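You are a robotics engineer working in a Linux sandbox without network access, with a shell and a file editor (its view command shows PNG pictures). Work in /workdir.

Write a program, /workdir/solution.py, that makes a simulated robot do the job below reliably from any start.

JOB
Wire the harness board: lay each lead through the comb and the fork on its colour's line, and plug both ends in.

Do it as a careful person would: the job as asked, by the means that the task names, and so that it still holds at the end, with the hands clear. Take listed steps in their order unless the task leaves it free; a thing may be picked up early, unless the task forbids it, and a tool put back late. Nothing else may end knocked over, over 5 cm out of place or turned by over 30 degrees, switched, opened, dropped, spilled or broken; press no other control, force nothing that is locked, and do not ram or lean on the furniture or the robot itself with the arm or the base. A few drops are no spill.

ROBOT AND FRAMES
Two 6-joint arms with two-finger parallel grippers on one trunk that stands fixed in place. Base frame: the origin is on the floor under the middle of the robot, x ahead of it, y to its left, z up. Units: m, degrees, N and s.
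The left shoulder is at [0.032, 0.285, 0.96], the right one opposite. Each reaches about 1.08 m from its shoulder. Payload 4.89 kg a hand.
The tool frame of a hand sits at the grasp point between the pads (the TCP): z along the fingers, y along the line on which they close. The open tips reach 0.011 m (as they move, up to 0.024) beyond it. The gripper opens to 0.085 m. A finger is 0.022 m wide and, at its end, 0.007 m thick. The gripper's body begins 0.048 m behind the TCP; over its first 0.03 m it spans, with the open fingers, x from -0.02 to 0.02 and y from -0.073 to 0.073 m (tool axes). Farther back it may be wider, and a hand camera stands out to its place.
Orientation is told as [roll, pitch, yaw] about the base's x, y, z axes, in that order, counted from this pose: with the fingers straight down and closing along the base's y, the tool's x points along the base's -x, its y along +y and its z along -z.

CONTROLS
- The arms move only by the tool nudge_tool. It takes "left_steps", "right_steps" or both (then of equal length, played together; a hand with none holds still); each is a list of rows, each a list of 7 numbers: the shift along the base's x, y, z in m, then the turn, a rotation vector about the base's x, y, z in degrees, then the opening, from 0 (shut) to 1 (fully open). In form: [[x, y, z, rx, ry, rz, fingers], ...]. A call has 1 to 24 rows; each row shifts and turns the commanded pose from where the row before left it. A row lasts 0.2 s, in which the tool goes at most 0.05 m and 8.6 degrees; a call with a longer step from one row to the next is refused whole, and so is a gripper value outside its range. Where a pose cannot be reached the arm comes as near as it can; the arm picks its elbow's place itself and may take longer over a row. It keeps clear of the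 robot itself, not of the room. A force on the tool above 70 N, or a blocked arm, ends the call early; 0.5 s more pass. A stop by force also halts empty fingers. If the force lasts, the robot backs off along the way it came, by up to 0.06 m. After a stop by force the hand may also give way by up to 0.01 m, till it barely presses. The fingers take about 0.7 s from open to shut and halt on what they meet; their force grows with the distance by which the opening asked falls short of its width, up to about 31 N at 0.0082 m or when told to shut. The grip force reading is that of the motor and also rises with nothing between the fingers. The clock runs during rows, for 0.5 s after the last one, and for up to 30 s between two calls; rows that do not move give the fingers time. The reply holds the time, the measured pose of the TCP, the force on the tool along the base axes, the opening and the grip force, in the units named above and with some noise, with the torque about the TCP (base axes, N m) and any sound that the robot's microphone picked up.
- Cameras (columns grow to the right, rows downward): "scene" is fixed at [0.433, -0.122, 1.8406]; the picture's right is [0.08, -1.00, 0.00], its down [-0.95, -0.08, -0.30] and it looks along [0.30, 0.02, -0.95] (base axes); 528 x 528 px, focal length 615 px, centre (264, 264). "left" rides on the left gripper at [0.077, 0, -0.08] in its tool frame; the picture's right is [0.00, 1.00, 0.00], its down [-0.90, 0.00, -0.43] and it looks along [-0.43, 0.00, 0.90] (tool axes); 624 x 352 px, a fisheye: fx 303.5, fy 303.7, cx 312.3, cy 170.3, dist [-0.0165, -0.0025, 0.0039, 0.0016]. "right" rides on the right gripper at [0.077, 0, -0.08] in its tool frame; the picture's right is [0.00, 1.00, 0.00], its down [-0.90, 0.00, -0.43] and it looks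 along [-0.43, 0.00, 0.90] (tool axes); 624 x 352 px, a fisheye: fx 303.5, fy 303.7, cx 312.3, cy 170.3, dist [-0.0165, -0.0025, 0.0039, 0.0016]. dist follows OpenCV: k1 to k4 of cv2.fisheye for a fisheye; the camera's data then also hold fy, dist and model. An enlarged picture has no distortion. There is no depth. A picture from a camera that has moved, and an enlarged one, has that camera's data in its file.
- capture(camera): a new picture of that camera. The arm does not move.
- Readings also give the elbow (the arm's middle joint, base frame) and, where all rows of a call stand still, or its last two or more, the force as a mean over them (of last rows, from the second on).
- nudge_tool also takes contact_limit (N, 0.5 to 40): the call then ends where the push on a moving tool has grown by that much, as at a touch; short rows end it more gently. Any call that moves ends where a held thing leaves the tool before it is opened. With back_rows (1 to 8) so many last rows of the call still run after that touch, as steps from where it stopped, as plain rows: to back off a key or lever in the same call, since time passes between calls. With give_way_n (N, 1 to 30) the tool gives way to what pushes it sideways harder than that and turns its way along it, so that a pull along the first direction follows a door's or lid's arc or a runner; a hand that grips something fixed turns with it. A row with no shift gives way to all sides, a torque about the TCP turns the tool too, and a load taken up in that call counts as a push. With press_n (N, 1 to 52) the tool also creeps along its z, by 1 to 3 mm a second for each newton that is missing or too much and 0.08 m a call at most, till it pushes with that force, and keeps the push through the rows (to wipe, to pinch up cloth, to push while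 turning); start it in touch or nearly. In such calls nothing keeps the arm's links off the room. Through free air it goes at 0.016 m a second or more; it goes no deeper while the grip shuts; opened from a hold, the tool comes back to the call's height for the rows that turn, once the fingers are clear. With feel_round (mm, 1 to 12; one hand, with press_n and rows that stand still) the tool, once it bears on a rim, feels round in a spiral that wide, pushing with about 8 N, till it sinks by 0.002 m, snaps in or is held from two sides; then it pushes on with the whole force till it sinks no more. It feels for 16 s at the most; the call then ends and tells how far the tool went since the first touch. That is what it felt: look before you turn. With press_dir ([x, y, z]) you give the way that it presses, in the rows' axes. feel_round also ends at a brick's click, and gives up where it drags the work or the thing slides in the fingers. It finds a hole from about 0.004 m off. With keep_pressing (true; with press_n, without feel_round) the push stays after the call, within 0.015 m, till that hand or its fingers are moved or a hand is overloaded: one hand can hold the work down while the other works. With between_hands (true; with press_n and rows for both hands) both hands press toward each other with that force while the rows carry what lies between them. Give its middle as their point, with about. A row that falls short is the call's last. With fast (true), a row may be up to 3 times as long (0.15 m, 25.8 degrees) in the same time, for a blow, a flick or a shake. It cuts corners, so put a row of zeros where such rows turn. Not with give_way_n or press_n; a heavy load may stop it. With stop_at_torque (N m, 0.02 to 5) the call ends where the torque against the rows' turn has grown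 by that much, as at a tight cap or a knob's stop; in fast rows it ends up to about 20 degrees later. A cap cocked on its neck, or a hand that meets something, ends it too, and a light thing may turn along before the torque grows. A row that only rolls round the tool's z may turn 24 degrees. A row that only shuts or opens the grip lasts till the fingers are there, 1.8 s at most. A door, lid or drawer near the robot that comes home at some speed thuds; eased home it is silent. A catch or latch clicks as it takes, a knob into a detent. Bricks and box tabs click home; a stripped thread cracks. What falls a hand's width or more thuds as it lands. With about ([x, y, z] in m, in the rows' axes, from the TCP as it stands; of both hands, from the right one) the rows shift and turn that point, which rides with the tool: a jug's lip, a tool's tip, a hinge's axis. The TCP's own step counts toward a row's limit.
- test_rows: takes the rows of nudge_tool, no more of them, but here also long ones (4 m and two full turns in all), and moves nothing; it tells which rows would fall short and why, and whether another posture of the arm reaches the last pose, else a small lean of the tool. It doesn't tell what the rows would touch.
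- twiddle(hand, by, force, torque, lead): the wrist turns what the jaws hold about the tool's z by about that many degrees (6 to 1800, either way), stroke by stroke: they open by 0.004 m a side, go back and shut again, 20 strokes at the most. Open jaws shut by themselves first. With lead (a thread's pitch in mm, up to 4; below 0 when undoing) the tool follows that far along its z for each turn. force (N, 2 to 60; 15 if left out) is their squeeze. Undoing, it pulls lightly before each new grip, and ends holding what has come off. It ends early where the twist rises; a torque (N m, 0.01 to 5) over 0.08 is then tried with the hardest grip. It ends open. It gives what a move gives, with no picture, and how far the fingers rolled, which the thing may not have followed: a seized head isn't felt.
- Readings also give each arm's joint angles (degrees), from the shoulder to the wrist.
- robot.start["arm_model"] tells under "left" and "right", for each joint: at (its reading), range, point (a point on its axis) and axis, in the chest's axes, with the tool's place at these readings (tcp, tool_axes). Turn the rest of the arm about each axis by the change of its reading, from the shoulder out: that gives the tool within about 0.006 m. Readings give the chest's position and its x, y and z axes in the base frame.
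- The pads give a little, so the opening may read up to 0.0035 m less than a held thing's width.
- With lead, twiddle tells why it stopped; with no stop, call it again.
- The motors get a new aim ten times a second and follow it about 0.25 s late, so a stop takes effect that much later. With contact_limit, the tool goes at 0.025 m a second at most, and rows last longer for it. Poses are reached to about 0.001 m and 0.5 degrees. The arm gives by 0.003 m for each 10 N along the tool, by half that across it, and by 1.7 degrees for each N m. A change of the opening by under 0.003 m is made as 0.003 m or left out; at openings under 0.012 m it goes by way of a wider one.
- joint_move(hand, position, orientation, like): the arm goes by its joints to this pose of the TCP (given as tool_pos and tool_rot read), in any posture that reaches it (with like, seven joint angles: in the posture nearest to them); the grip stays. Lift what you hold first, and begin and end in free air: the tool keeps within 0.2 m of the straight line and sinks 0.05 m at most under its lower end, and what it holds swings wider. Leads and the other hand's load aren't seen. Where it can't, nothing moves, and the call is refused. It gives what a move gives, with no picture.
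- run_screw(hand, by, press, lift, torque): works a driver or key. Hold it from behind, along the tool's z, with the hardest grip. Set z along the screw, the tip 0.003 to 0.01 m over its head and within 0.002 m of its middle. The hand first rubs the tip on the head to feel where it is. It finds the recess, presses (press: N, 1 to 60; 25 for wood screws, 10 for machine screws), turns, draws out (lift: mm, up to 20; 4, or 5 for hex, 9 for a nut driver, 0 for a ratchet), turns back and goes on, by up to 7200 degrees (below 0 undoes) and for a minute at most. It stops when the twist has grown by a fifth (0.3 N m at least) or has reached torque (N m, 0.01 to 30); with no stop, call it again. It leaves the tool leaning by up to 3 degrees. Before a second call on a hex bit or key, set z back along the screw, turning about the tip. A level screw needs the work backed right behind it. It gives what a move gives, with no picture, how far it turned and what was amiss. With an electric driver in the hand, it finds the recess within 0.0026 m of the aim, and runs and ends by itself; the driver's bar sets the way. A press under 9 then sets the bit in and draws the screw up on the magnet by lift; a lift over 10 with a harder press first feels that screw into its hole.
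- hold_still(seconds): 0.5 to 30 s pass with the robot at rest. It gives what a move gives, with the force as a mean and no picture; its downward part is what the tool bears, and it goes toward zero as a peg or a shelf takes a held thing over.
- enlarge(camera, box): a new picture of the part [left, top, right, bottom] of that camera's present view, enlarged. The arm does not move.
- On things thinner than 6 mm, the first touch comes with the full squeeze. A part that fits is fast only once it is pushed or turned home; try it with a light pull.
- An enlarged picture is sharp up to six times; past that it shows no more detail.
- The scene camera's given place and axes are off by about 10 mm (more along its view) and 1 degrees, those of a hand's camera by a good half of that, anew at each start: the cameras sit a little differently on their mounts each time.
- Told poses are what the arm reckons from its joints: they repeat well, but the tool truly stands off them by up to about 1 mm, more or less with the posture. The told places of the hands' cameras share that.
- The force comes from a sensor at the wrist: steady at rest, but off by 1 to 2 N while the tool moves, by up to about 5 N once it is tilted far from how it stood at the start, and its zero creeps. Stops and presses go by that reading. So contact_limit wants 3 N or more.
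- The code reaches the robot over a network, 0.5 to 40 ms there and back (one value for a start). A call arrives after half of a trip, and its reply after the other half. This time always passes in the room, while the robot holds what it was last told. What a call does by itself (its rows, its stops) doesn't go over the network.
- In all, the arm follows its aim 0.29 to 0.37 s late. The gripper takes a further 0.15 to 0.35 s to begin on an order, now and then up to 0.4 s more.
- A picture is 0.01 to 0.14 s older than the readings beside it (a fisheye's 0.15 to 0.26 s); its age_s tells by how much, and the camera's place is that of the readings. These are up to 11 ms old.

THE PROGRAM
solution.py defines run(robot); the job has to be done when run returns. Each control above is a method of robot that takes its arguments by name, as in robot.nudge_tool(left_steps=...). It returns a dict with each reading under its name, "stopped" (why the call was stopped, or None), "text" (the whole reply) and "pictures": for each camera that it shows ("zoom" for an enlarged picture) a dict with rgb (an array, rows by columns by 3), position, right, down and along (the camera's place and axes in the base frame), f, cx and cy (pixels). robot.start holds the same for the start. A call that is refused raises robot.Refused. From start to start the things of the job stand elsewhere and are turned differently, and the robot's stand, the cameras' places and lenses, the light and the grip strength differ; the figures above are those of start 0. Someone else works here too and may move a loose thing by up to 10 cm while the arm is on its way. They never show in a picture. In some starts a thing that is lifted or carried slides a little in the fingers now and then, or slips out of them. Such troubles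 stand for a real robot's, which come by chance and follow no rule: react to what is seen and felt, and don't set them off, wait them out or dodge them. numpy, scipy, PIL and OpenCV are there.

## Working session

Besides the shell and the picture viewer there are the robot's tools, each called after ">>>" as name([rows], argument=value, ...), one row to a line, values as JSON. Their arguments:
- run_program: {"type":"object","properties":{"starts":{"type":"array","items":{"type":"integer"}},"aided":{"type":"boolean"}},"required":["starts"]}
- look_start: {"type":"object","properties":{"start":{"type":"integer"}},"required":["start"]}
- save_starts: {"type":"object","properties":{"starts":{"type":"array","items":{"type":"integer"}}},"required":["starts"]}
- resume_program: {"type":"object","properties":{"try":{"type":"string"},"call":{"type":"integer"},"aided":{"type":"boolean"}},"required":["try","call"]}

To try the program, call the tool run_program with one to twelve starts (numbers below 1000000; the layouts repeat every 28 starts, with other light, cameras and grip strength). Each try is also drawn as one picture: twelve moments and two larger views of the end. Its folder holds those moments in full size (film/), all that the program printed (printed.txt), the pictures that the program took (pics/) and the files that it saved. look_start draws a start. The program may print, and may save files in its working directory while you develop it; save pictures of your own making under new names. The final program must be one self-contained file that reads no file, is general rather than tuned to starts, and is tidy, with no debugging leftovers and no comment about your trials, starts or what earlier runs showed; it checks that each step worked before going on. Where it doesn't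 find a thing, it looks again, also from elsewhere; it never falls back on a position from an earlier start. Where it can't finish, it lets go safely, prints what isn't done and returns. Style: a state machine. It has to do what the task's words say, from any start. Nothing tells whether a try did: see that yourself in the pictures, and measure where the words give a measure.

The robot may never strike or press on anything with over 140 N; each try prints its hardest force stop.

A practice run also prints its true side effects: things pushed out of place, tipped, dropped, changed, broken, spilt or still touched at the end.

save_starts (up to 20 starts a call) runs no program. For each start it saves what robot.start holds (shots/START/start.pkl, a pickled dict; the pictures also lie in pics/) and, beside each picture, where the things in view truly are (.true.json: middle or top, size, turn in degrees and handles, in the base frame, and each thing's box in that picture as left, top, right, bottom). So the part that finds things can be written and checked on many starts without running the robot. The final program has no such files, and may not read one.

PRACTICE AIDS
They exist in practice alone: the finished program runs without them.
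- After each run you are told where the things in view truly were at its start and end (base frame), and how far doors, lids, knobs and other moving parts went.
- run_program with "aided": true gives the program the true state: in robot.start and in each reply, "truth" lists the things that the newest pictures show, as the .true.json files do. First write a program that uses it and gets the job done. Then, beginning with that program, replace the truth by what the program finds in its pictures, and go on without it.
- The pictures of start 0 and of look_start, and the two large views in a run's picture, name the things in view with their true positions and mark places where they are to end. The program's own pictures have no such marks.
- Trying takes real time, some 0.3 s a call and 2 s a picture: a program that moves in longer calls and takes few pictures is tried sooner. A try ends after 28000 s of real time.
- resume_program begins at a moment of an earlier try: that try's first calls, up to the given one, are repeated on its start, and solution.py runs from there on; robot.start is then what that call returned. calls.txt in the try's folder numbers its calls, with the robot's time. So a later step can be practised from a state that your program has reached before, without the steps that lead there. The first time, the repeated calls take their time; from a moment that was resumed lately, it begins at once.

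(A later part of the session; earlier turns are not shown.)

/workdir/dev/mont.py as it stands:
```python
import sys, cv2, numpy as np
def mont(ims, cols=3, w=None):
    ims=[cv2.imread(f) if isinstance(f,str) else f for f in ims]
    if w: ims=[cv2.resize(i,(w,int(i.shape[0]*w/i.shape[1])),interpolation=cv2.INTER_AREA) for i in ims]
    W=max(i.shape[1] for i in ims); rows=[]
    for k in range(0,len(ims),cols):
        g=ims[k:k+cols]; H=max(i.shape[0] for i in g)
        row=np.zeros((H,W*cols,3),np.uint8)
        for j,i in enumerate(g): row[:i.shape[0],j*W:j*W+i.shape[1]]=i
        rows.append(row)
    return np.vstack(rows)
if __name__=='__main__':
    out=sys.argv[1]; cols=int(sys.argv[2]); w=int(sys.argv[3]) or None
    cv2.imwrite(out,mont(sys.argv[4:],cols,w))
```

>>> run_program(starts=[532541,770229,265826,217260,567175,332778,190218,345875,684487,179924,116325,110513])

```text
start 532541: the program ran to its end; ended at 473 s after 324 calls; force stops 0; side effects: none; picture: runs/062_start532541/film.png
truly, at the start (base frame, m): sensor lead middle [0.993, -0.05, 0.743]; lead plug middle [0.993, 0.194, 0.747], turned 0.0 degrees; lead plug middle [0.993, -0.295, 0.747], turned 180.0 degrees; sensor lead middle [1.064, -0.123, 0.743]; lead plug middle [1.083, 0.158, 0.747], turned -4.0 degrees; lead plug middle [1.043, -0.405, 0.747], turned 176.0 degrees; sensor lead middle [0.957, -0.102, 0.743]; lead plug middle [0.939, 0.18, 0.747], turned 3.0 degrees; lead plug middle [0.974, -0.383, 0.747], turned -177.0 degrees; sensor lead middle [0.678, -0.066, 0.743]; lead plug middle [0.675, 0.179, 0.747], turned 0.0 degrees; lead plug middle [0.68, -0.31, 0.747], turned -180.0 degrees
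truly, at the end (base frame, m): sensor lead middle [0.883, -0.031, 0.759]; lead plug middle [0.888, 0.192, 0.771], turned 0.0 degrees; lead plug middle [0.896, -0.227, 0.771], turned 180.0 degrees; sensor lead middle [0.853, -0.076, 0.758]; lead plug middle [0.848, 0.192, 0.771], turned 0.0 degrees; lead plug middle [0.851, -0.302, 0.771], turned -180.0 degrees; sensor lead middle [0.817, -0.075, 0.758]; lead plug middle [0.808, 0.192, 0.771], turned 0.0 degrees; lead plug middle [0.805, -0.302, 0.771], turned 180.0 degrees; sensor lead middle [0.766, -0.033, 0.758]; lead plug middle [0.768, 0.192, 0.771], turned 1.0 degrees; lead plug middle [0.76, -0.227, 0.771], turned 180.0 degrees
All four leads are wired.

start 770229: the program ran to its end; ended at 526 s after 352 calls; force stops 0; side effects: none; picture: runs/062_start770229/film.png
truly, at the start (base frame, m): sensor lead middle [0.943, -0.073, 0.743]; lead plug middle [0.942, 0.171, 0.747], turned 0.0 degrees; lead plug middle [0.944, -0.318, 0.747], turned -180.0 degrees; sensor lead middle [1.002, -0.056, 0.745]; lead plug middle [0.98, 0.225, 0.747], turned 5.0 degrees; lead plug middle [1.028, -0.335, 0.748], turned 178.0 degrees; sensor lead middle [0.898, 0.051, 0.743]; lead plug middle [0.878, 0.333, 0.747], turned 4.0 degrees; lead plug middle [0.918, -0.23, 0.747], turned -176.0 degrees; sensor lead middle [0.652, 0.053, 0.743]; lead plug middle [0.653, 0.298, 0.747], turned 0.0 degrees; lead plug middle [0.651, -0.191, 0.747], turned 180.0 degrees
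truly, at the end (base frame, m): sensor lead middle [0.829, -0.029, 0.759]; lead plug middle [0.838, 0.192, 0.772], turned 0.0 degrees; lead plug middle [0.846, -0.227, 0.772], turned 179.0 degrees; sensor lead middle [0.788, -0.076, 0.759]; lead plug middle [0.798, 0.192, 0.772], turned 0.0 degrees; lead plug middle [0.801, -0.302, 0.772], turned -180.0 degrees; sensor lead middle [0.768, -0.075, 0.758]; lead plug middle [0.758, 0.192, 0.772], turned 0.0 degrees; lead plug middle [0.755, -0.302, 0.772], turned 180.0 degrees; sensor lead middle [0.716, -0.033, 0.758]; lead plug middle [0.718, 0.192, 0.772], turned 0.0 degrees; lead plug middle [0.71, -0.227, 0.772], turned 180.0 degrees
All four leads are wired.

start 265826: the program ran to its end; ended at 467 s after 323 calls; force stops 0; side effects: none; picture: runs/062_start265826/film.png
truly, at the start (base frame, m): sensor lead middle [0.952, -0.082, 0.744]; lead plug middle [0.961, 0.161, 0.747], turned 1.0 degrees; lead plug middle [0.942, -0.325, 0.747], turned -176.0 degrees; sensor lead middle [0.952, 0.065, 0.744]; lead plug middle [0.925, 0.341, 0.747], turned 0.0 degrees; lead plug middle [1.065, -0.182, 0.747], turned -138.0 degrees; sensor lead middle [0.927, -0.083, 0.743]; lead plug middle [0.89, 0.195, 0.747], turned 11.0 degrees; lead plug middle [0.982, -0.358, 0.747], turned -173.0 degrees; sensor lead middle [0.671, 0.032, 0.743]; lead plug middle [0.674, 0.276, 0.747], turned 0.0 degrees; lead plug middle [0.666, -0.213, 0.747], turned 179.0 degrees
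truly, at the end (base frame, m): sensor lead middle [0.837, 0.017, 0.759]; lead plug middle [0.838, 0.242, 0.772], turned -1.0 degrees; lead plug middle [0.846, -0.177, 0.772], turned 179.0 degrees; sensor lead middle [0.804, -0.026, 0.759]; lead plug middle [0.798, 0.242, 0.772], turned 0.0 degrees; lead plug middle [0.801, -0.252, 0.772], turned 180.0 degrees; sensor lead middle [0.768, -0.025, 0.758]; lead plug middle [0.758, 0.242, 0.772], turned 0.0 degrees; lead plug middle [0.755, -0.252, 0.772], turned 179.0 degrees; sensor lead middle [0.716, 0.018, 0.759]; lead plug middle [0.718, 0.242, 0.772], turned 0.0 degrees; lead plug middle [0.71, -0.177, 0.772], turned -180.0 degrees
All four leads are wired.

start 217260: the program ran to its end; ended at 430 s after 304 calls; force stops 0; side effects: none; picture: runs/062_start217260/film.png
truly, at the start (base frame, m): sensor lead middle [0.943, -0.05, 0.743]; lead plug middle [0.943, 0.194, 0.747], turned 0.0 degrees; lead plug middle [0.943, -0.295, 0.747], turned 180.0 degrees; sensor lead middle [1.009, -0.017, 0.743]; lead plug middle [0.998, 0.264, 0.747], turned 2.0 degrees; lead plug middle [1.019, -0.299, 0.747], turned -178.0 degrees; sensor lead middle [0.887, -0.025, 0.743]; lead plug middle [0.886, 0.257, 0.747], turned 0.0 degrees; lead plug middle [0.887, -0.307, 0.747], turned -180.0 degrees; sensor lead middle [0.658, -0.067, 0.743]; lead plug middle [0.67, 0.177, 0.747], turned -3.0 degrees; lead plug middle [0.645, -0.311, 0.747], turned 177.0 degrees
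truly, at the end (base frame, m): sensor lead middle [0.837, -0.033, 0.759]; lead plug middle [0.838, 0.192, 0.772], turned 0.0 degrees; lead plug middle [0.846, -0.227, 0.771], turned 179.0 degrees; sensor lead middle [0.795, -0.077, 0.758]; lead plug middle [0.798, 0.192, 0.771], turned 0.0 degrees; lead plug middle [0.801, -0.302, 0.772], turned -178.0 degrees; sensor lead middle [0.767, -0.075, 0.758]; lead plug middle [0.758, 0.192, 0.772], turned 0.0 degrees; lead plug middle [0.755, -0.302, 0.771], turned 179.0 degrees; sensor lead middle [0.716, -0.033, 0.758]; lead plug middle [0.718, 0.192, 0.771], turned 1.0 degrees; lead plug middle [0.71, -0.227, 0.771], turned -180.0 degrees
All four leads are wired.

start 567175: the program ran to its end; ended at 482 s after 324 calls; force stops 0; side effects: none; picture: runs/062_start567175/film.png
truly, at the start (base frame, m): sensor lead middle [0.991, -0.05, 0.743]; lead plug middle [0.993, 0.194, 0.747], turned 0.0 degrees; lead plug middle [0.98, -0.295, 0.747], turned 174.0 degrees; sensor lead middle [1.006, -0.166, 0.743]; lead plug middle [1.018, 0.116, 0.747], turned -3.0 degrees; lead plug middle [0.993, -0.448, 0.747], turned 177.0 degrees; sensor lead middle [0.957, -0.032, 0.743]; lead plug middle [0.955, 0.25, 0.747], turned 0.0 degrees; lead plug middle [0.958, -0.314, 0.747], turned -180.0 degrees; sensor lead middle [0.697, -0.069, 0.743]; lead plug middle [0.708, 0.175, 0.747], turned -3.0 degrees; lead plug middle [0.686, -0.313, 0.747], turned 177.0 degrees
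truly, at the end (base frame, m): sensor lead middle [0.877, -0.028, 0.763]; lead plug middle [0.888, 0.192, 0.772], turned 0.0 degrees; lead plug middle [0.896, -0.227, 0.772], turned 179.0 degrees; sensor lead middle [0.839, -0.077, 0.76]; lead plug middle [0.848, 0.192, 0.772], turned 0.0 degrees; lead plug middle [0.851, -0.302, 0.772], turned -180.0 degrees; sensor lead middle [0.818, -0.075, 0.758]; lead plug middle [0.808, 0.192, 0.772], turned 0.0 degrees; lead plug middle [0.805, -0.302, 0.772], turned 180.0 degrees; sensor lead middle [0.766, -0.033, 0.758]; lead plug middle [0.768, 0.192, 0.772], turned 0.0 degrees; lead plug middle [0.76, -0.227, 0.772], turned -180.0 degrees
All four leads are wired.

start 332778: the program ran to its end; ended at 414 s after 303 calls; force stops 0; side effects: none; picture: runs/062_start332778/film.png
truly, at the start (base frame, m): sensor lead middle [0.98, 0.158, 0.744]; lead plug middle [1.033, 0.396, 0.747], turned -10.0 degrees; lead plug middle [0.931, -0.081, 0.747], turned 169.0 degrees; sensor lead middle [1.026, 0.149, 0.743]; lead plug middle [0.962, 0.421, 0.747], turned 6.0 degrees; lead plug middle [1.081, -0.127, 0.747], turned -168.0 degrees; sensor lead middle [0.911, 0.054, 0.743]; lead plug middle [0.915, 0.336, 0.747], turned -1.0 degrees; lead plug middle [0.905, -0.228, 0.747], turned 179.0 degrees; sensor lead middle [0.652, 0.009, 0.743]; lead plug middle [0.637, 0.253, 0.747], turned 3.0 degrees; lead plug middle [0.665, -0.235, 0.747], turned -177.0 degrees
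truly, at the end (base frame, m): sensor lead middle [0.829, 0.121, 0.759]; lead plug middle [0.838, 0.342, 0.772], turned 0.0 degrees; lead plug middle [0.846, -0.077, 0.772], turned 179.0 degrees; sensor lead middle [0.795, 0.072, 0.758]; lead plug middle [0.798, 0.342, 0.772], turned 0.0 degrees; lead plug middle [0.801, -0.152, 0.772], turned -178.0 degrees; sensor lead middle [0.766, 0.076, 0.758]; lead plug middle [0.758, 0.342, 0.772], turned 0.0 degrees; lead plug middle [0.755, -0.152, 0.772], turned 179.0 degrees; sensor lead middle [0.715, 0.117, 0.758]; lead plug middle [0.718, 0.342, 0.772], turned 0.0 degrees; lead plug middle [0.71, -0.077, 0.772], turned -180.0 degrees
All four leads are wired.

start 190218: the program ran to its end; ended at 398 s after 276 calls; force stops 0; side effects: none; picture: runs/062_start190218/film.png
truly, at the start (base frame, m): sensor lead middle [0.943, 0.0, 0.743]; lead plug middle [0.943, 0.244, 0.747], turned 0.0 degrees; lead plug middle [0.943, -0.245, 0.747], turned 180.0 degrees; sensor lead middle [0.959, 0.121, 0.743]; lead plug middle [0.953, 0.403, 0.747], turned 1.0 degrees; lead plug middle [0.964, -0.161, 0.747], turned -179.0 degrees; sensor lead middle [0.901, 0.04, 0.743]; lead plug middle [0.917, 0.322, 0.747], turned -3.0 degrees; lead plug middle [0.885, -0.241, 0.747], turned 177.0 degrees; sensor lead middle [0.637, -0.038, 0.743]; lead plug middle [0.63, 0.207, 0.747], turned 1.0 degrees; lead plug middle [0.643, -0.282, 0.747], turned -179.0 degrees
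truly, at the end (base frame, m): sensor lead middle [0.829, 0.021, 0.759]; lead plug middle [0.838, 0.242, 0.772], turned 0.0 degrees; lead plug middle [0.846, -0.177, 0.772], turned 180.0 degrees; sensor lead middle [0.794, -0.03, 0.761]; lead plug middle [0.798, 0.242, 0.772], turned 0.0 degrees; lead plug middle [0.801, -0.252, 0.772], turned -179.0 degrees; sensor lead middle [0.767, -0.025, 0.758]; lead plug middle [0.758, 0.242, 0.772], turned 0.0 degrees; lead plug middle [0.755, -0.252, 0.771], turned 179.0 degrees; sensor lead middle [0.715, 0.017, 0.758]; lead plug middle [0.718, 0.242, 0.772], turned 0.0 degrees; lead plug middle [0.71, -0.177, 0.771], turned -180.0 degrees
All four leads are wired.

start 345875: the program ran to its end; ended at 475 s after 323 calls; force stops 0; side effects: none; picture: runs/062_start345875/film.png
truly, at the start (base frame, m): sensor lead middle [0.945, -0.051, 0.743]; lead plug middle [0.958, 0.193, 0.747], turned -6.0 degrees; lead plug middle [0.943, -0.296, 0.747], turned 180.0 degrees; sensor lead middle [0.998, 0.042, 0.743]; lead plug middle [1.004, 0.323, 0.747], turned -1.0 degrees; lead plug middle [0.992, -0.24, 0.747], turned 179.0 degrees; sensor lead middle [0.921, -0.014, 0.743]; lead plug middle [0.948, 0.267, 0.747], turned -8.0 degrees; lead plug middle [0.906, -0.295, 0.747], turned 176.0 degrees; sensor lead middle [0.668, -0.064, 0.743]; lead plug middle [0.668, 0.18, 0.747], turned 0.0 degrees; lead plug middle [0.666, -0.309, 0.747], turned 180.0 degrees
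truly, at the end (base frame, m): sensor lead middle [0.837, -0.033, 0.759]; lead plug middle [0.838, 0.192, 0.772], turned -1.0 degrees; lead plug middle [0.846, -0.227, 0.772], turned 180.0 degrees; sensor lead middle [0.804, -0.076, 0.759]; lead plug middle [0.798, 0.192, 0.772], turned 0.0 degrees; lead plug middle [0.801, -0.302, 0.772], turned 180.0 degrees; sensor lead middle [0.767, -0.074, 0.758]; lead plug middle [0.758, 0.192, 0.772], turned 0.0 degrees; lead plug middle [0.755, -0.302, 0.772], turned 180.0 degrees; sensor lead middle [0.715, -0.033, 0.758]; lead plug middle [0.718, 0.192, 0.772], turned 0.0 degrees; lead plug middle [0.71, -0.227, 0.772], turned -180.0 degrees
All four leads are wired.

start 684487: the program ran to its end; ended at 403 s after 303 calls; force stops 0; side effects: none; picture: runs/062_start684487/film.png
truly, at the start (base frame, m): sensor lead middle [0.943, 0.0, 0.743]; lead plug middle [0.943, 0.244, 0.747], turned 0.0 degrees; lead plug middle [0.943, -0.245, 0.747], turned 180.0 degrees; sensor lead middle [0.997, 0.067, 0.743]; lead plug middle [0.991, 0.349, 0.747], turned 1.0 degrees; lead plug middle [1.002, -0.215, 0.747], turned -179.0 degrees; sensor lead middle [0.908, -0.061, 0.743]; lead plug middle [0.886, 0.22, 0.747], turned 4.0 degrees; lead plug middle [0.928, -0.342, 0.747], turned -176.0 degrees; sensor lead middle [0.653, 0.095, 0.743]; lead plug middle [0.674, 0.338, 0.747], turned -5.0 degrees; lead plug middle [0.632, -0.149, 0.747], turned 175.0 degrees
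truly, at the end (base frame, m): sensor lead middle [0.829, 0.021, 0.759]; lead plug middle [0.838, 0.242, 0.772], turned 0.0 degrees; lead plug middle [0.846, -0.177, 0.772], turned 179.0 degrees; sensor lead middle [0.794, -0.028, 0.76]; lead plug middle [0.798, 0.242, 0.772], turned 0.0 degrees; lead plug middle [0.801, -0.252, 0.772], turned -179.0 degrees; sensor lead middle [0.762, -0.032, 0.761]; lead plug middle [0.758, 0.242, 0.772], turned 0.0 degrees; lead plug middle [0.755, -0.252, 0.772], turned 180.0 degrees; sensor lead middle [0.716, 0.018, 0.759]; lead plug middle [0.718, 0.242, 0.772], turned 1.0 degrees; lead plug middle [0.71, -0.177, 0.772], turned -180.0 degrees
yellow: a plug has slipped out of the fingers
All four leads are wired.

start 179924: the program ran to its end; ended at 474 s after 325 calls; force stops 0; side effects: none; picture: runs/062_start179924/film.png
truly, at the start (base frame, m): sensor lead middle [0.993, -0.05, 0.743]; lead plug middle [0.993, 0.194, 0.747], turned 0.0 degrees; lead plug middle [0.993, -0.295, 0.747], turned 180.0 degrees; sensor lead middle [1.06, -0.083, 0.743]; lead plug middle [1.075, 0.199, 0.747], turned -3.0 degrees; lead plug middle [1.044, -0.364, 0.747], turned 177.0 degrees; sensor lead middle [0.958, -0.124, 0.743]; lead plug middle [0.955, 0.158, 0.747], turned 0.0 degrees; lead plug middle [0.96, -0.406, 0.747], turned -180.0 degrees; sensor lead middle [0.705, -0.049, 0.743]; lead plug middle [0.707, 0.195, 0.747], turned -1.0 degrees; lead plug middle [0.702, -0.294, 0.747], turned 179.0 degrees
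truly, at the end (base frame, m): sensor lead middle [0.879, -0.029, 0.759]; lead plug middle [0.888, 0.192, 0.772], turned 0.0 degrees; lead plug middle [0.896, -0.227, 0.772], turned 179.0 degrees; sensor lead middle [0.845, -0.078, 0.759]; lead plug middle [0.848, 0.192, 0.772], turned 0.0 degrees; lead plug middle [0.851, -0.302, 0.772], turned -179.0 degrees; sensor lead middle [0.817, -0.074, 0.758]; lead plug middle [0.808, 0.192, 0.772], turned 0.0 degrees; lead plug middle [0.805, -0.302, 0.772], turned 180.0 degrees; sensor lead middle [0.766, -0.033, 0.758]; lead plug middle [0.768, 0.192, 0.772], turned 0.0 degrees; lead plug middle [0.76, -0.227, 0.772], turned -180.0 degrees
All four leads are wired.

start 116325: the program ran to its end; ended at 439 s after 316 calls; force stops 0; side effects: none; picture: runs/062_start116325/film.png
truly, at the start (base frame, m): sensor lead middle [0.943, 0.0, 0.743]; lead plug middle [0.943, 0.245, 0.747], turned 0.0 degrees; lead plug middle [0.943, -0.244, 0.747], turned 180.0 degrees; sensor lead middle [0.904, 0.129, 0.744]; lead plug middle [0.86, 0.402, 0.747], turned 16.0 degrees; lead plug middle [1.003, -0.118, 0.747], turned -136.0 degrees; sensor lead middle [0.888, -0.02, 0.743]; lead plug middle [0.883, 0.262, 0.749], turned -1.0 degrees; lead plug middle [0.899, -0.302, 0.747], turned -178.0 degrees; sensor lead middle [0.67, 0.019, 0.743]; lead plug middle [0.666, 0.264, 0.747], turned 1.0 degrees; lead plug middle [0.674, -0.225, 0.747], turned -179.0 degrees
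truly, at the end (base frame, m): sensor lead middle [0.829, 0.021, 0.759]; lead plug middle [0.838, 0.242, 0.772], turned 0.0 degrees; lead plug middle [0.846, -0.177, 0.772], turned 179.0 degrees; sensor lead middle [0.795, -0.028, 0.758]; lead plug middle [0.798, 0.241, 0.771], turned 0.0 degrees; lead plug middle [0.8, -0.252, 0.772], turned -178.0 degrees; sensor lead middle [0.767, -0.025, 0.758]; lead plug middle [0.758, 0.242, 0.771], turned 0.0 degrees; lead plug middle [0.755, -0.252, 0.771], turned 179.0 degrees; sensor lead middle [0.715, 0.016, 0.758]; lead plug middle [0.718, 0.242, 0.771], turned 0.0 degrees; lead plug middle [0.71, -0.177, 0.771], turned -180.0 degrees
All four leads are wired.

start 110513: the program ran to its end; ended at 454 s after 328 calls; force stops 0; side effects: none; picture: runs/062_start110513/film.png
truly, at the start (base frame, m): sensor lead middle [0.959, -0.159, 0.745]; lead plug middle [0.942, 0.082, 0.747], turned -10.0 degrees; lead plug middle [0.996, -0.4, 0.747], turned -179.0 degrees; sensor lead middle [0.99, -0.113, 0.745]; lead plug middle [1.034, 0.158, 0.747], turned 2.0 degrees; lead plug middle [0.929, -0.382, 0.747], turned 179.0 degrees; sensor lead middle [0.972, -0.045, 0.743]; lead plug middle [0.99, 0.236, 0.747], turned -3.0 degrees; lead plug middle [0.966, -0.325, 0.747], turned -179.0 degrees; sensor lead middle [0.716, 0.054, 0.743]; lead plug middle [0.715, 0.298, 0.747], turned 0.0 degrees; lead plug middle [0.717, -0.191, 0.747], turned -180.0 degrees
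truly, at the end (base frame, m): sensor lead middle [0.88, -0.03, 0.759]; lead plug middle [0.888, 0.192, 0.772], turned 0.0 degrees; lead plug middle [0.896, -0.227, 0.772], turned 179.0 degrees; sensor lead middle [0.842, -0.078, 0.759]; lead plug middle [0.848, 0.192, 0.772], turned 0.0 degrees; lead plug middle [0.851, -0.302, 0.772], turned -179.0 degrees; sensor lead middle [0.813, -0.082, 0.76]; lead plug middle [0.808, 0.192, 0.772], turned 0.0 degrees; lead plug middle [0.805, -0.302, 0.772], turned -180.0 degrees; sensor lead middle [0.765, -0.034, 0.758]; lead plug middle [0.768, 0.192, 0.772], turned 0.0 degrees; lead plug middle [0.76, -0.227, 0.772], turned -180.0 degrees
All four leads are wired.
```

```bash
cd /workdir; cat dev/end.py; python3 dev/end.py 062 4
```

```text
"""end.py RUN [cols] -> last inspection close-up of each start"""
import sys,glob,cv2
sys.path.insert(0,'/workdir/dev')
from mont import mont
ims=[]
for d in sorted(glob.glob('/workdir/runs/%s_start*'%sys.argv[1]),key=lambda d:int(d.split('start')[1])):
    fs=sorted(glob.glob(d+'/pics/*_zoom.png'),key=lambda f:int(f.split('/')[-1].split('_')[0]))
    im=cv2.imread(fs[-int(sys.argv[3]) if len(sys.argv)>3 else -1]); cv2.putText(im,d.split('start')[1],(4,50),0,1.8,(255,0,255),4); ims.append(im)
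cv2.imwrite('/workdir/view/a.png',mont(ims,int(sys.argv[2]) if len(sys.argv)>2 else 4,480))
```

View /workdir/view/a.png

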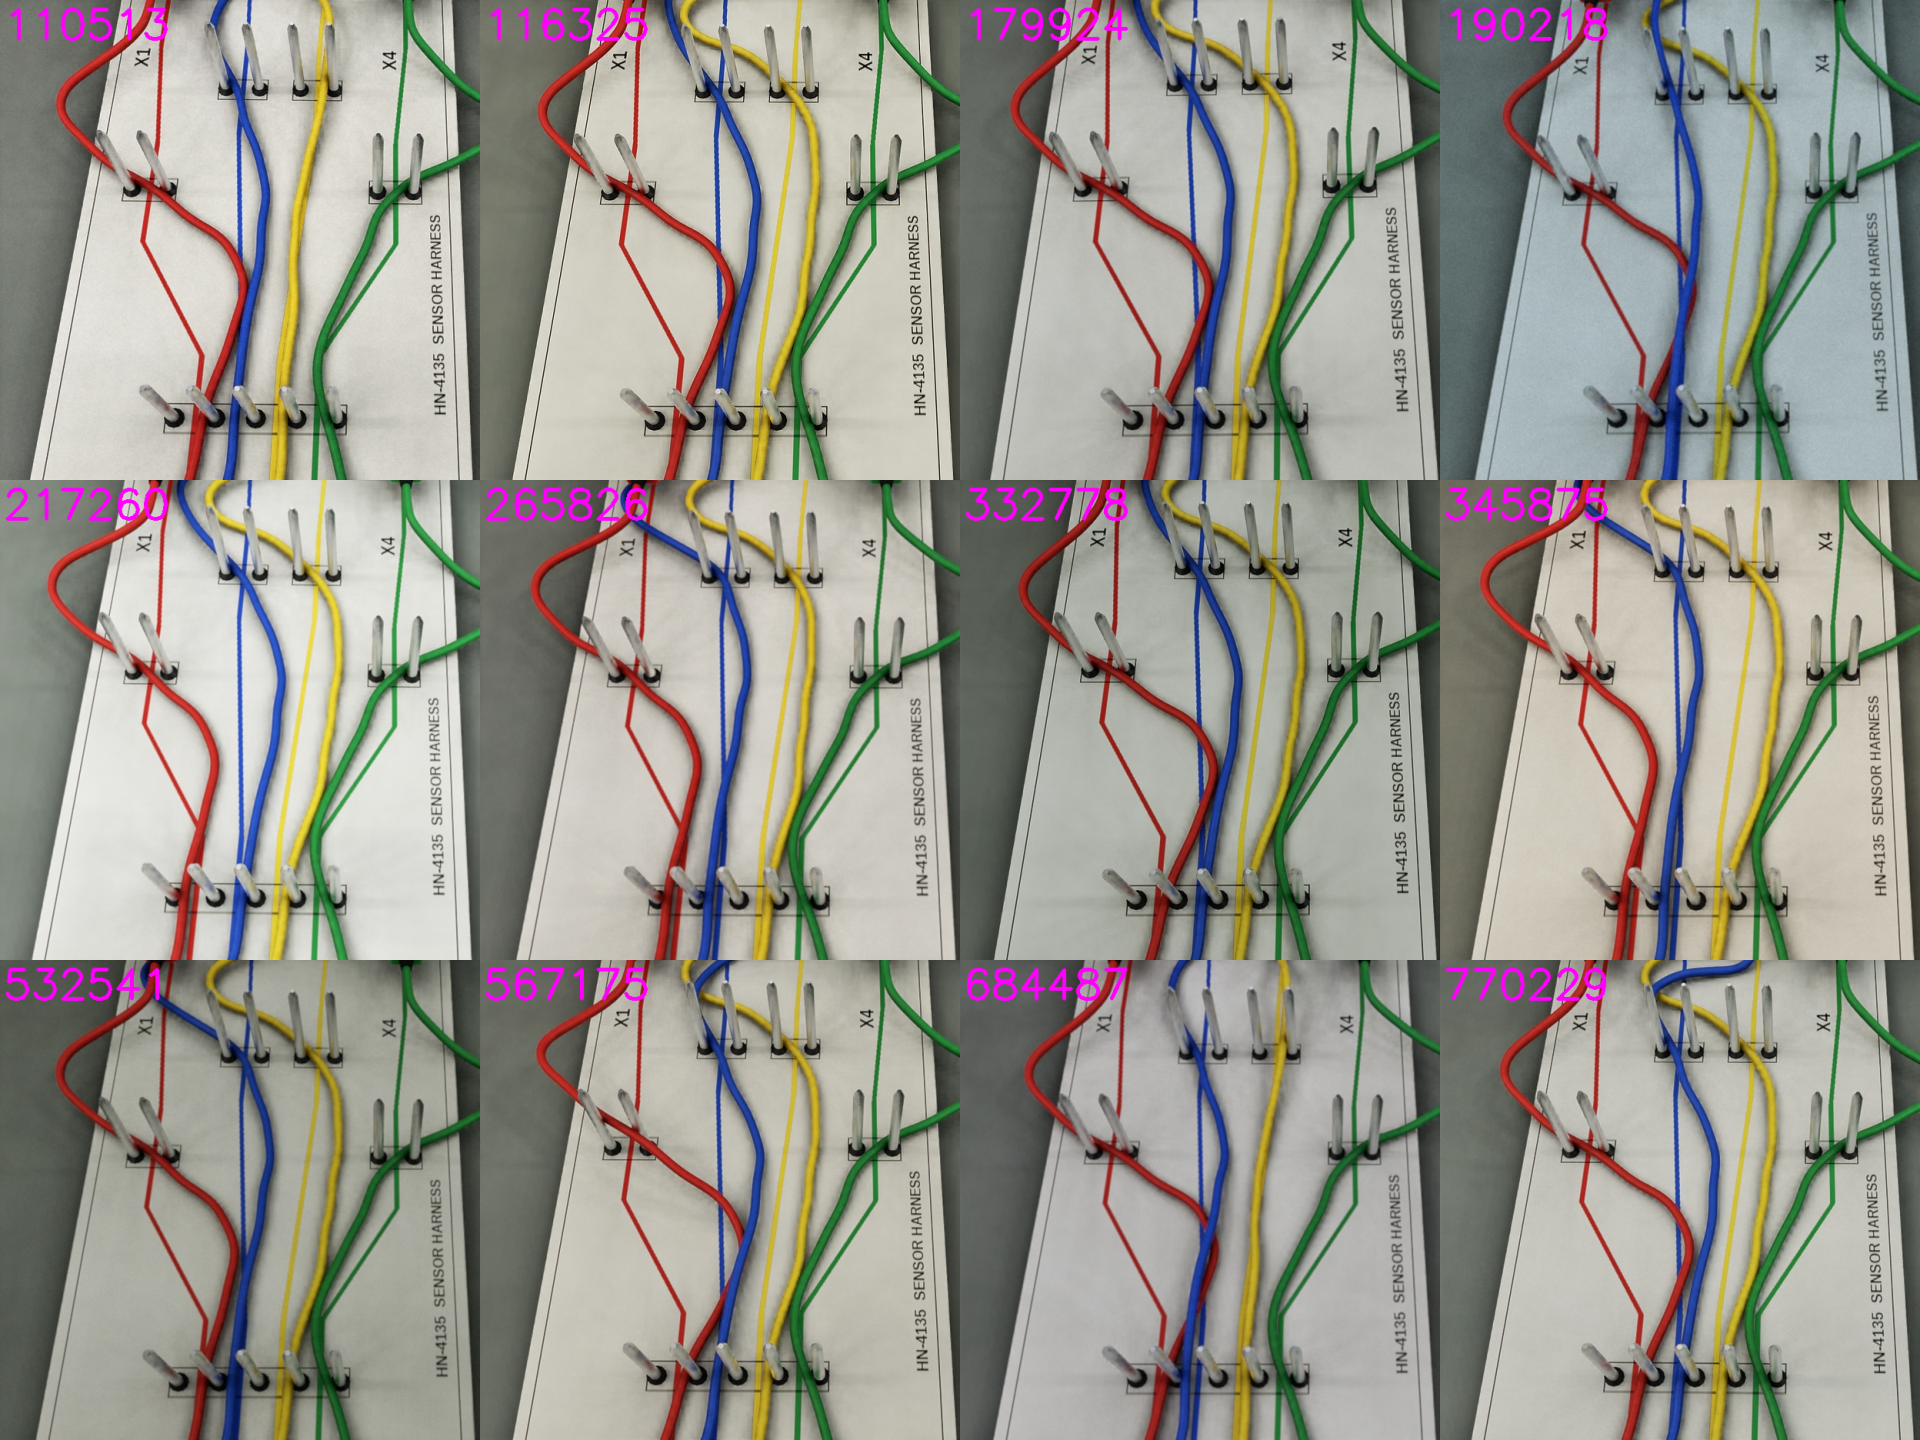

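>>> run_program(starts=[379051,912065,976808,785742,577572,855507,832710,664619,551183,456977,330990,449037])

```text
start 379051: the program ran to its end; ended at 386 s after 269 calls; force stops 0; side effects: none; picture: runs/063_start379051/film.png
truly, at the start (base frame, m): sensor lead middle [0.945, 0.039, 0.743]; lead plug middle [0.944, 0.284, 0.747], turned 0.0 degrees; lead plug middle [0.946, -0.205, 0.747], turned -180.0 degrees; sensor lead middle [0.978, 0.01, 0.743]; lead plug middle [0.992, 0.291, 0.747], turned -3.0 degrees; lead plug middle [0.963, -0.272, 0.747], turned 177.0 degrees; sensor lead middle [0.898, -0.096, 0.743]; lead plug middle [0.916, 0.186, 0.747], turned -8.0 degrees; lead plug middle [0.871, -0.376, 0.747], turned 168.0 degrees; sensor lead middle [0.655, 0.105, 0.743]; lead plug middle [0.638, 0.349, 0.747], turned 4.0 degrees; lead plug middle [0.671, -0.139, 0.747], turned -176.0 degrees
truly, at the end (base frame, m): sensor lead middle [0.837, 0.017, 0.759]; lead plug middle [0.838, 0.242, 0.771], turned -1.0 degrees; lead plug middle [0.846, -0.177, 0.771], turned 179.0 degrees; sensor lead middle [0.803, -0.026, 0.758]; lead plug middle [0.798, 0.242, 0.771], turned 0.0 degrees; lead plug middle [0.801, -0.252, 0.771], turned 180.0 degrees; sensor lead middle [0.768, -0.025, 0.758]; lead plug middle [0.758, 0.242, 0.771], turned 0.0 degrees; lead plug middle [0.755, -0.252, 0.771], turned 179.0 degrees; sensor lead middle [0.716, 0.017, 0.758]; lead plug middle [0.718, 0.242, 0.771], turned 1.0 degrees; lead plug middle [0.71, -0.177, 0.771], turned 180.0 degrees
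All four leads are wired.

start 912065: the program ran to its end; ended at 411 s after 294 calls; force stops 0; side effects: none; picture: runs/063_start912065/film.png
truly, at the start (base frame, m): sensor lead middle [0.956, -0.11, 0.743]; lead plug middle [1.033, 0.116, 0.747], turned -35.0 degrees; lead plug middle [0.954, -0.35, 0.747], turned -171.0 degrees; sensor lead middle [0.912, 0.066, 0.744]; lead plug middle [0.878, 0.344, 0.747], turned -1.0 degrees; lead plug middle [0.99, -0.202, 0.747], turned -155.0 degrees; sensor lead middle [0.894, 0.035, 0.744]; lead plug middle [0.917, 0.316, 0.747], turned -3.0 degrees; lead plug middle [0.891, -0.245, 0.747], turned 178.0 degrees; sensor lead middle [0.642, -0.052, 0.743]; lead plug middle [0.652, 0.192, 0.747], turned -3.0 degrees; lead plug middle [0.631, -0.296, 0.747], turned 177.0 degrees
truly, at the end (base frame, m): sensor lead middle [0.83, 0.02, 0.759]; lead plug middle [0.838, 0.242, 0.772], turned -1.0 degrees; lead plug middle [0.846, -0.177, 0.772], turned 179.0 degrees; sensor lead middle [0.802, -0.025, 0.758]; lead plug middle [0.798, 0.242, 0.772], turned 0.0 degrees; lead plug middle [0.801, -0.252, 0.772], turned 180.0 degrees; sensor lead middle [0.767, -0.025, 0.758]; lead plug middle [0.758, 0.242, 0.772], turned 0.0 degrees; lead plug middle [0.755, -0.252, 0.772], turned 180.0 degrees; sensor lead middle [0.716, 0.017, 0.759]; lead plug middle [0.718, 0.242, 0.772], turned 0.0 degrees; lead plug middle [0.71, -0.177, 0.772], turned 180.0 degrees
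All four leads are wired.

start 976808: the program ran to its end; ended at 430 s after 300 calls; force stops 0; side effects: none; picture: runs/063_start976808/film.png
truly, at the start (base frame, m): sensor lead middle [0.958, -0.18, 0.744]; lead plug middle [0.927, 0.054, 0.748], turned 20.0 degrees; lead plug middle [0.937, -0.42, 0.747], turned 179.0 degrees; sensor lead middle [1.015, 0.033, 0.743]; lead plug middle [1.041, 0.314, 0.747], turned -5.0 degrees; lead plug middle [0.988, -0.248, 0.747], turned 175.0 degrees; sensor lead middle [0.947, -0.013, 0.743]; lead plug middle [0.99, 0.264, 0.747], turned -8.0 degrees; lead plug middle [0.899, -0.289, 0.747], turned 174.0 degrees; sensor lead middle [0.637, -0.141, 0.743]; lead plug middle [0.644, 0.103, 0.747], turned -2.0 degrees; lead plug middle [0.63, -0.385, 0.747], turned 178.0 degrees
truly, at the end (base frame, m): sensor lead middle [0.837, -0.033, 0.759]; lead plug middle [0.838, 0.192, 0.772], turned 0.0 degrees; lead plug middle [0.846, -0.227, 0.772], turned 180.0 degrees; sensor lead middle [0.797, -0.079, 0.759]; lead plug middle [0.798, 0.192, 0.772], turned 0.0 degrees; lead plug middle [0.801, -0.302, 0.772], turned -178.0 degrees; sensor lead middle [0.766, -0.074, 0.758]; lead plug middle [0.758, 0.192, 0.772], turned 0.0 degrees; lead plug middle [0.755, -0.302, 0.772], turned 180.0 degrees; sensor lead middle [0.715, -0.033, 0.758]; lead plug middle [0.718, 0.192, 0.772], turned 1.0 degrees; lead plug middle [0.71, -0.227, 0.772], turned -180.0 degrees
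All four leads are wired.

start 785742: the program ran to its end; ended at 474 s after 345 calls; force stops 0; side effects: none; picture: runs/063_start785742/film.png
truly, at the start (base frame, m): sensor lead middle [0.993, 0.0, 0.743]; lead plug middle [0.993, 0.244, 0.747], turned 0.0 degrees; lead plug middle [0.993, -0.245, 0.747], turned 180.0 degrees; sensor lead middle [1.023, -0.051, 0.743]; lead plug middle [1.047, 0.229, 0.747], turned -6.0 degrees; lead plug middle [0.994, -0.331, 0.747], turned 167.0 degrees; sensor lead middle [0.948, -0.022, 0.743]; lead plug middle [0.941, 0.26, 0.747], turned 1.0 degrees; lead plug middle [0.954, -0.304, 0.747], turned -179.0 degrees; sensor lead middle [0.712, -0.021, 0.743]; lead plug middle [0.717, 0.224, 0.747], turned -1.0 degrees; lead plug middle [0.707, -0.265, 0.747], turned 179.0 degrees
truly, at the end (base frame, m): sensor lead middle [0.887, 0.017, 0.759]; lead plug middle [0.888, 0.242, 0.772], turned -1.0 degrees; lead plug middle [0.896, -0.177, 0.772], turned 180.0 degrees; sensor lead middle [0.844, -0.027, 0.758]; lead plug middle [0.848, 0.242, 0.772], turned 0.0 degrees; lead plug middle [0.851, -0.252, 0.772], turned -178.0 degrees; sensor lead middle [0.817, -0.025, 0.758]; lead plug middle [0.808, 0.242, 0.772], turned 0.0 degrees; lead plug middle [0.805, -0.252, 0.771], turned 180.0 degrees; sensor lead middle [0.766, 0.018, 0.759]; lead plug middle [0.768, 0.242, 0.772], turned 0.0 degrees; lead plug middle [0.76, -0.177, 0.772], turned -180.0 degrees
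All four leads are wired.

start 577572: the program ran to its end; ended at 406 s after 281 calls; force stops 0; side effects: none; picture: runs/063_start577572/film.png
truly, at the start (base frame, m): sensor lead middle [0.909, -0.108, 0.745]; lead plug middle [0.928, 0.132, 0.747], turned 4.0 degrees; lead plug middle [0.873, -0.348, 0.747], turned 175.0 degrees; sensor lead middle [0.971, -0.027, 0.743]; lead plug middle [0.978, 0.255, 0.747], turned -1.0 degrees; lead plug middle [0.964, -0.309, 0.747], turned 179.0 degrees; sensor lead middle [0.896, 0.07, 0.743]; lead plug middle [0.9, 0.351, 0.747], turned 0.0 degrees; lead plug middle [0.896, -0.211, 0.747], turned 177.0 degrees; sensor lead middle [0.649, 0.008, 0.743]; lead plug middle [0.64, 0.252, 0.747], turned 2.0 degrees; lead plug middle [0.656, -0.237, 0.747], turned -178.0 degrees
truly, at the end (base frame, m): sensor lead middle [0.837, 0.017, 0.759]; lead plug middle [0.838, 0.242, 0.772], turned 0.0 degrees; lead plug middle [0.846, -0.177, 0.772], turned 179.0 degrees; sensor lead middle [0.798, -0.03, 0.759]; lead plug middle [0.798, 0.242, 0.772], turned 0.0 degrees; lead plug middle [0.8, -0.252, 0.772], turned -178.0 degrees; sensor lead middle [0.767, -0.024, 0.758]; lead plug middle [0.758, 0.242, 0.772], turned 0.0 degrees; lead plug middle [0.755, -0.252, 0.772], turned 179.0 degrees; sensor lead middle [0.715, 0.017, 0.758]; lead plug middle [0.718, 0.242, 0.772], turned 0.0 degrees; lead plug middle [0.71, -0.177, 0.772], turned -180.0 degrees
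All four leads are wired.

start 855507: the program ran to its end; ended at 376 s after 265 calls; force stops 0; side effects: none; picture: runs/063_start855507/film.png
truly, at the start (base frame, m): sensor lead middle [0.957, -0.103, 0.743]; lead plug middle [0.948, 0.141, 0.747], turned 2.0 degrees; lead plug middle [0.965, -0.348, 0.747], turned -178.0 degrees; sensor lead middle [0.972, 0.008, 0.743]; lead plug middle [0.966, 0.29, 0.747], turned 1.0 degrees; lead plug middle [0.976, -0.274, 0.747], turned -179.0 degrees; sensor lead middle [0.911, -0.073, 0.743]; lead plug middle [0.911, 0.209, 0.747], turned 0.0 degrees; lead plug middle [0.911, -0.355, 0.747], turned 180.0 degrees; sensor lead middle [0.633, 0.026, 0.743]; lead plug middle [0.631, 0.271, 0.747], turned 0.0 degrees; lead plug middle [0.633, -0.218, 0.747], turned -180.0 degrees
truly, at the end (base frame, m): sensor lead middle [0.829, 0.021, 0.758]; lead plug middle [0.838, 0.242, 0.771], turned -1.0 degrees; lead plug middle [0.846, -0.177, 0.771], turned 179.0 degrees; sensor lead middle [0.796, -0.028, 0.758]; lead plug middle [0.798, 0.242, 0.771], turned 0.0 degrees; lead plug middle [0.8, -0.252, 0.772], turned -177.0 degrees; sensor lead middle [0.768, -0.025, 0.758]; lead plug middle [0.758, 0.242, 0.771], turned 0.0 degrees; lead plug middle [0.755, -0.252, 0.771], turned 179.0 degrees; sensor lead middle [0.716, 0.017, 0.758]; lead plug middle [0.718, 0.242, 0.771], turned 1.0 degrees; lead plug middle [0.71, -0.177, 0.771], turned -180.0 degrees
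All four leads are wired.

start 832710: the program ran to its end; ended at 442 s after 313 calls; force stops 0; side effects: none; picture: runs/063_start832710/film.png
truly, at the start (base frame, m): sensor lead middle [0.944, -0.123, 0.743]; lead plug middle [0.944, 0.122, 0.747], turned 0.0 degrees; lead plug middle [0.943, -0.367, 0.747], turned 180.0 degrees; sensor lead middle [1.005, -0.153, 0.743]; lead plug middle [1.003, 0.129, 0.747], turned 0.0 degrees; lead plug middle [1.006, -0.435, 0.747], turned -180.0 degrees; sensor lead middle [0.889, -0.153, 0.743]; lead plug middle [0.893, 0.129, 0.747], turned -1.0 degrees; lead plug middle [0.885, -0.435, 0.747], turned 179.0 degrees; sensor lead middle [0.658, -0.031, 0.743]; lead plug middle [0.67, 0.213, 0.747], turned -3.0 degrees; lead plug middle [0.645, -0.275, 0.747], turned 177.0 degrees
truly, at the end (base frame, m): sensor lead middle [0.829, -0.079, 0.759]; lead plug middle [0.838, 0.142, 0.772], turned 0.0 degrees; lead plug middle [0.846, -0.277, 0.772], turned 180.0 degrees; sensor lead middle [0.794, -0.127, 0.759]; lead plug middle [0.798, 0.142, 0.772], turned 0.0 degrees; lead plug middle [0.8, -0.352, 0.772], turned -178.0 degrees; sensor lead middle [0.768, -0.125, 0.758]; lead plug middle [0.758, 0.142, 0.772], turned 0.0 degrees; lead plug middle [0.755, -0.352, 0.772], turned 180.0 degrees; sensor lead middle [0.716, -0.083, 0.758]; lead plug middle [0.718, 0.142, 0.772], turned 0.0 degrees; lead plug middle [0.71, -0.277, 0.772], turned -180.0 degrees
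yellow: a plug has slipped out of the fingers
All four leads are wired.

start 664619: the program ran to its end; ended at 407 s after 295 calls; force stops 0; side effects: none; picture: runs/063_start664619/film.png
truly, at the start (base frame, m): sensor lead middle [0.944, 0.037, 0.743]; lead plug middle [0.941, 0.281, 0.747], turned 1.0 degrees; lead plug middle [0.948, -0.208, 0.747], turned -179.0 degrees; sensor lead middle [0.986, 0.079, 0.743]; lead plug middle [0.972, 0.36, 0.747], turned 3.0 degrees; lead plug middle [0.999, -0.203, 0.747], turned -177.0 degrees; sensor lead middle [0.886, -0.003, 0.743]; lead plug middle [0.884, 0.279, 0.747], turned 0.0 degrees; lead plug middle [0.888, -0.285, 0.747], turned -180.0 degrees; sensor lead middle [0.648, 0.021, 0.743]; lead plug middle [0.647, 0.265, 0.747], turned 0.0 degrees; lead plug middle [0.647, -0.224, 0.747], turned 180.0 degrees
truly, at the end (base frame, m): sensor lead middle [0.837, 0.017, 0.759]; lead plug middle [0.838, 0.242, 0.772], turned 0.0 degrees; lead plug middle [0.846, -0.177, 0.772], turned 180.0 degrees; sensor lead middle [0.803, -0.025, 0.759]; lead plug middle [0.798, 0.242, 0.772], turned 0.0 degrees; lead plug middle [0.801, -0.252, 0.772], turned 180.0 degrees; sensor lead middle [0.767, -0.025, 0.758]; lead plug middle [0.758, 0.242, 0.772], turned 0.0 degrees; lead plug middle [0.755, -0.252, 0.771], turned 179.0 degrees; sensor lead middle [0.715, 0.017, 0.758]; lead plug middle [0.718, 0.242, 0.772], turned 0.0 degrees; lead plug middle [0.71, -0.177, 0.772], turned -180.0 degrees
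All four leads are wired.

start 551183: the program ran to its end; ended at 964 s after 587 calls; force stops 0; side effects: none; picture: runs/063_start551183/film.png
truly, at the start (base frame, m): sensor lead middle [1.022, 0.003, 0.745]; lead plug middle [1.082, 0.236, 0.747], turned -10.0 degrees; lead plug middle [0.979, -0.231, 0.747], turned -176.0 degrees; sensor lead middle [1.013, -0.065, 0.743]; lead plug middle [1.008, 0.214, 0.747], turned -7.0 degrees; lead plug middle [1.016, -0.342, 0.747], turned 162.0 degrees; sensor lead middle [0.963, -0.082, 0.743]; lead plug middle [0.953, 0.2, 0.747], turned 2.0 degrees; lead plug middle [0.973, -0.364, 0.747], turned -178.0 degrees; sensor lead middle [0.719, -0.122, 0.743]; lead plug middle [0.724, 0.123, 0.747], turned -1.0 degrees; lead plug middle [0.713, -0.366, 0.747], turned 179.0 degrees
truly, at the end (base frame, m): sensor lead middle [0.891, -0.035, 0.762]; lead plug middle [0.888, 0.192, 0.772], turned -1.0 degrees; lead plug middle [0.896, -0.227, 0.771], turned 179.0 degrees; sensor lead middle [0.844, -0.08, 0.758]; lead plug middle [0.851, -0.302, 0.771], turned 179.0 degrees; lead plug middle [0.848, 0.192, 0.772], turned 0.0 degrees; sensor lead middle [0.812, -0.073, 0.758]; lead plug middle [0.805, -0.302, 0.771], turned -180.0 degrees; lead plug middle [0.808, 0.192, 0.772], turned 0.0 degrees; sensor lead middle [0.765, -0.035, 0.758]; lead plug middle [0.768, 0.192, 0.772], turned 0.0 degrees; lead plug middle [0.76, -0.227, 0.771], turned -180.0 degrees
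yellow: a plug has slipped out of the fingers
red: a plug has slipped out of the fingers
red: the cord has not come out of the chart's foot
All four leads are wired.

start 456977: the program ran to its end; ended at 379 s after 270 calls; force stops 0; side effects: none; picture: runs/063_start456977/film.png
truly, at the start (base frame, m): sensor lead middle [0.945, -0.012, 0.743]; lead plug middle [0.945, 0.233, 0.747], turned 0.0 degrees; lead plug middle [0.945, -0.256, 0.747], turned -180.0 degrees; sensor lead middle [0.896, -0.123, 0.743]; lead plug middle [0.887, 0.159, 0.747], turned 2.0 degrees; lead plug middle [0.927, -0.403, 0.747], turned -175.0 degrees; sensor lead middle [0.909, 0.114, 0.743]; lead plug middle [0.892, 0.396, 0.747], turned 3.0 degrees; lead plug middle [0.922, -0.168, 0.747], turned -178.0 degrees; sensor lead middle [0.65, -0.061, 0.743]; lead plug middle [0.64, 0.183, 0.747], turned 2.0 degrees; lead plug middle [0.66, -0.305, 0.747], turned -178.0 degrees
truly, at the end (base frame, m): sensor lead middle [0.829, 0.021, 0.759]; lead plug middle [0.838, 0.242, 0.772], turned -1.0 degrees; lead plug middle [0.846, -0.177, 0.772], turned 179.0 degrees; sensor lead middle [0.794, -0.027, 0.758]; lead plug middle [0.798, 0.242, 0.772], turned 0.0 degrees; lead plug middle [0.8, -0.252, 0.772], turned -179.0 degrees; sensor lead middle [0.768, -0.025, 0.758]; lead plug middle [0.758, 0.242, 0.772], turned 0.0 degrees; lead plug middle [0.755, -0.252, 0.772], turned 180.0 degrees; sensor lead middle [0.716, 0.017, 0.759]; lead plug middle [0.718, 0.242, 0.772], turned 0.0 degrees; lead plug middle [0.71, -0.177, 0.772], turned -180.0 degrees
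All four leads are wired.

start 330990: the program ran to its end; ended at 470 s after 324 calls; force stops 0; side effects: none; picture: runs/063_start330990/film.png
truly, at the start (base frame, m): sensor lead middle [0.943, -0.05, 0.743]; lead plug middle [0.943, 0.194, 0.747], turned 0.0 degrees; lead plug middle [0.943, -0.295, 0.747], turned 180.0 degrees; sensor lead middle [1.0, 0.061, 0.743]; lead plug middle [1.02, 0.342, 0.747], turned -4.0 degrees; lead plug middle [0.98, -0.22, 0.747], turned 176.0 degrees; sensor lead middle [0.919, 0.011, 0.744]; lead plug middle [0.976, 0.284, 0.747], turned -3.0 degrees; lead plug middle [0.886, -0.263, 0.747], turned -179.0 degrees; sensor lead middle [0.671, -0.118, 0.743]; lead plug middle [0.669, 0.127, 0.747], turned 0.0 degrees; lead plug middle [0.672, -0.362, 0.747], turned -180.0 degrees
truly, at the end (base frame, m): sensor lead middle [0.837, -0.033, 0.759]; lead plug middle [0.838, 0.192, 0.772], turned -1.0 degrees; lead plug middle [0.846, -0.227, 0.772], turned 179.0 degrees; sensor lead middle [0.804, -0.076, 0.759]; lead plug middle [0.798, 0.192, 0.772], turned 0.0 degrees; lead plug middle [0.801, -0.302, 0.772], turned 180.0 degrees; sensor lead middle [0.767, -0.075, 0.758]; lead plug middle [0.758, 0.192, 0.772], turned 0.0 degrees; lead plug middle [0.755, -0.302, 0.772], turned 180.0 degrees; sensor lead middle [0.716, -0.033, 0.758]; lead plug middle [0.718, 0.192, 0.772], turned 0.0 degrees; lead plug middle [0.71, -0.227, 0.772], turned -180.0 degrees
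All four leads are wired.

start 449037: the program ran to its end; ended at 368 s after 262 calls; force stops 0; side effects: none; picture: runs/063_start449037/film.png
truly, at the start (base frame, m): sensor lead middle [0.941, -0.028, 0.744]; lead plug middle [0.95, 0.216, 0.747], turned 0.0 degrees; lead plug middle [0.944, -0.271, 0.747], turned -171.0 degrees; sensor lead middle [0.947, 0.042, 0.743]; lead plug middle [0.905, 0.321, 0.747], turned 8.0 degrees; lead plug middle [0.984, -0.237, 0.747], turned -175.0 degrees; sensor lead middle [0.917, -0.155, 0.743]; lead plug middle [0.918, 0.127, 0.747], turned 0.0 degrees; lead plug middle [0.915, -0.437, 0.747], turned 180.0 degrees; sensor lead middle [0.643, -0.072, 0.743]; lead plug middle [0.638, 0.172, 0.747], turned 1.0 degrees; lead plug middle [0.648, -0.317, 0.747], turned -179.0 degrees
truly, at the end (base frame, m): sensor lead middle [0.829, -0.029, 0.759]; lead plug middle [0.838, 0.192, 0.772], turned 0.0 degrees; lead plug middle [0.846, -0.227, 0.772], turned 180.0 degrees; sensor lead middle [0.789, -0.078, 0.759]; lead plug middle [0.798, 0.192, 0.772], turned 0.0 degrees; lead plug middle [0.801, -0.302, 0.772], turned -180.0 degrees; sensor lead middle [0.768, -0.075, 0.758]; lead plug middle [0.758, 0.192, 0.772], turned 0.0 degrees; lead plug middle [0.755, -0.302, 0.772], turned 180.0 degrees; sensor lead middle [0.716, -0.033, 0.758]; lead plug middle [0.718, 0.192, 0.772], turned 0.0 degrees; lead plug middle [0.71, -0.227, 0.772], turned -180.0 degrees
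All four leads are wired.
```

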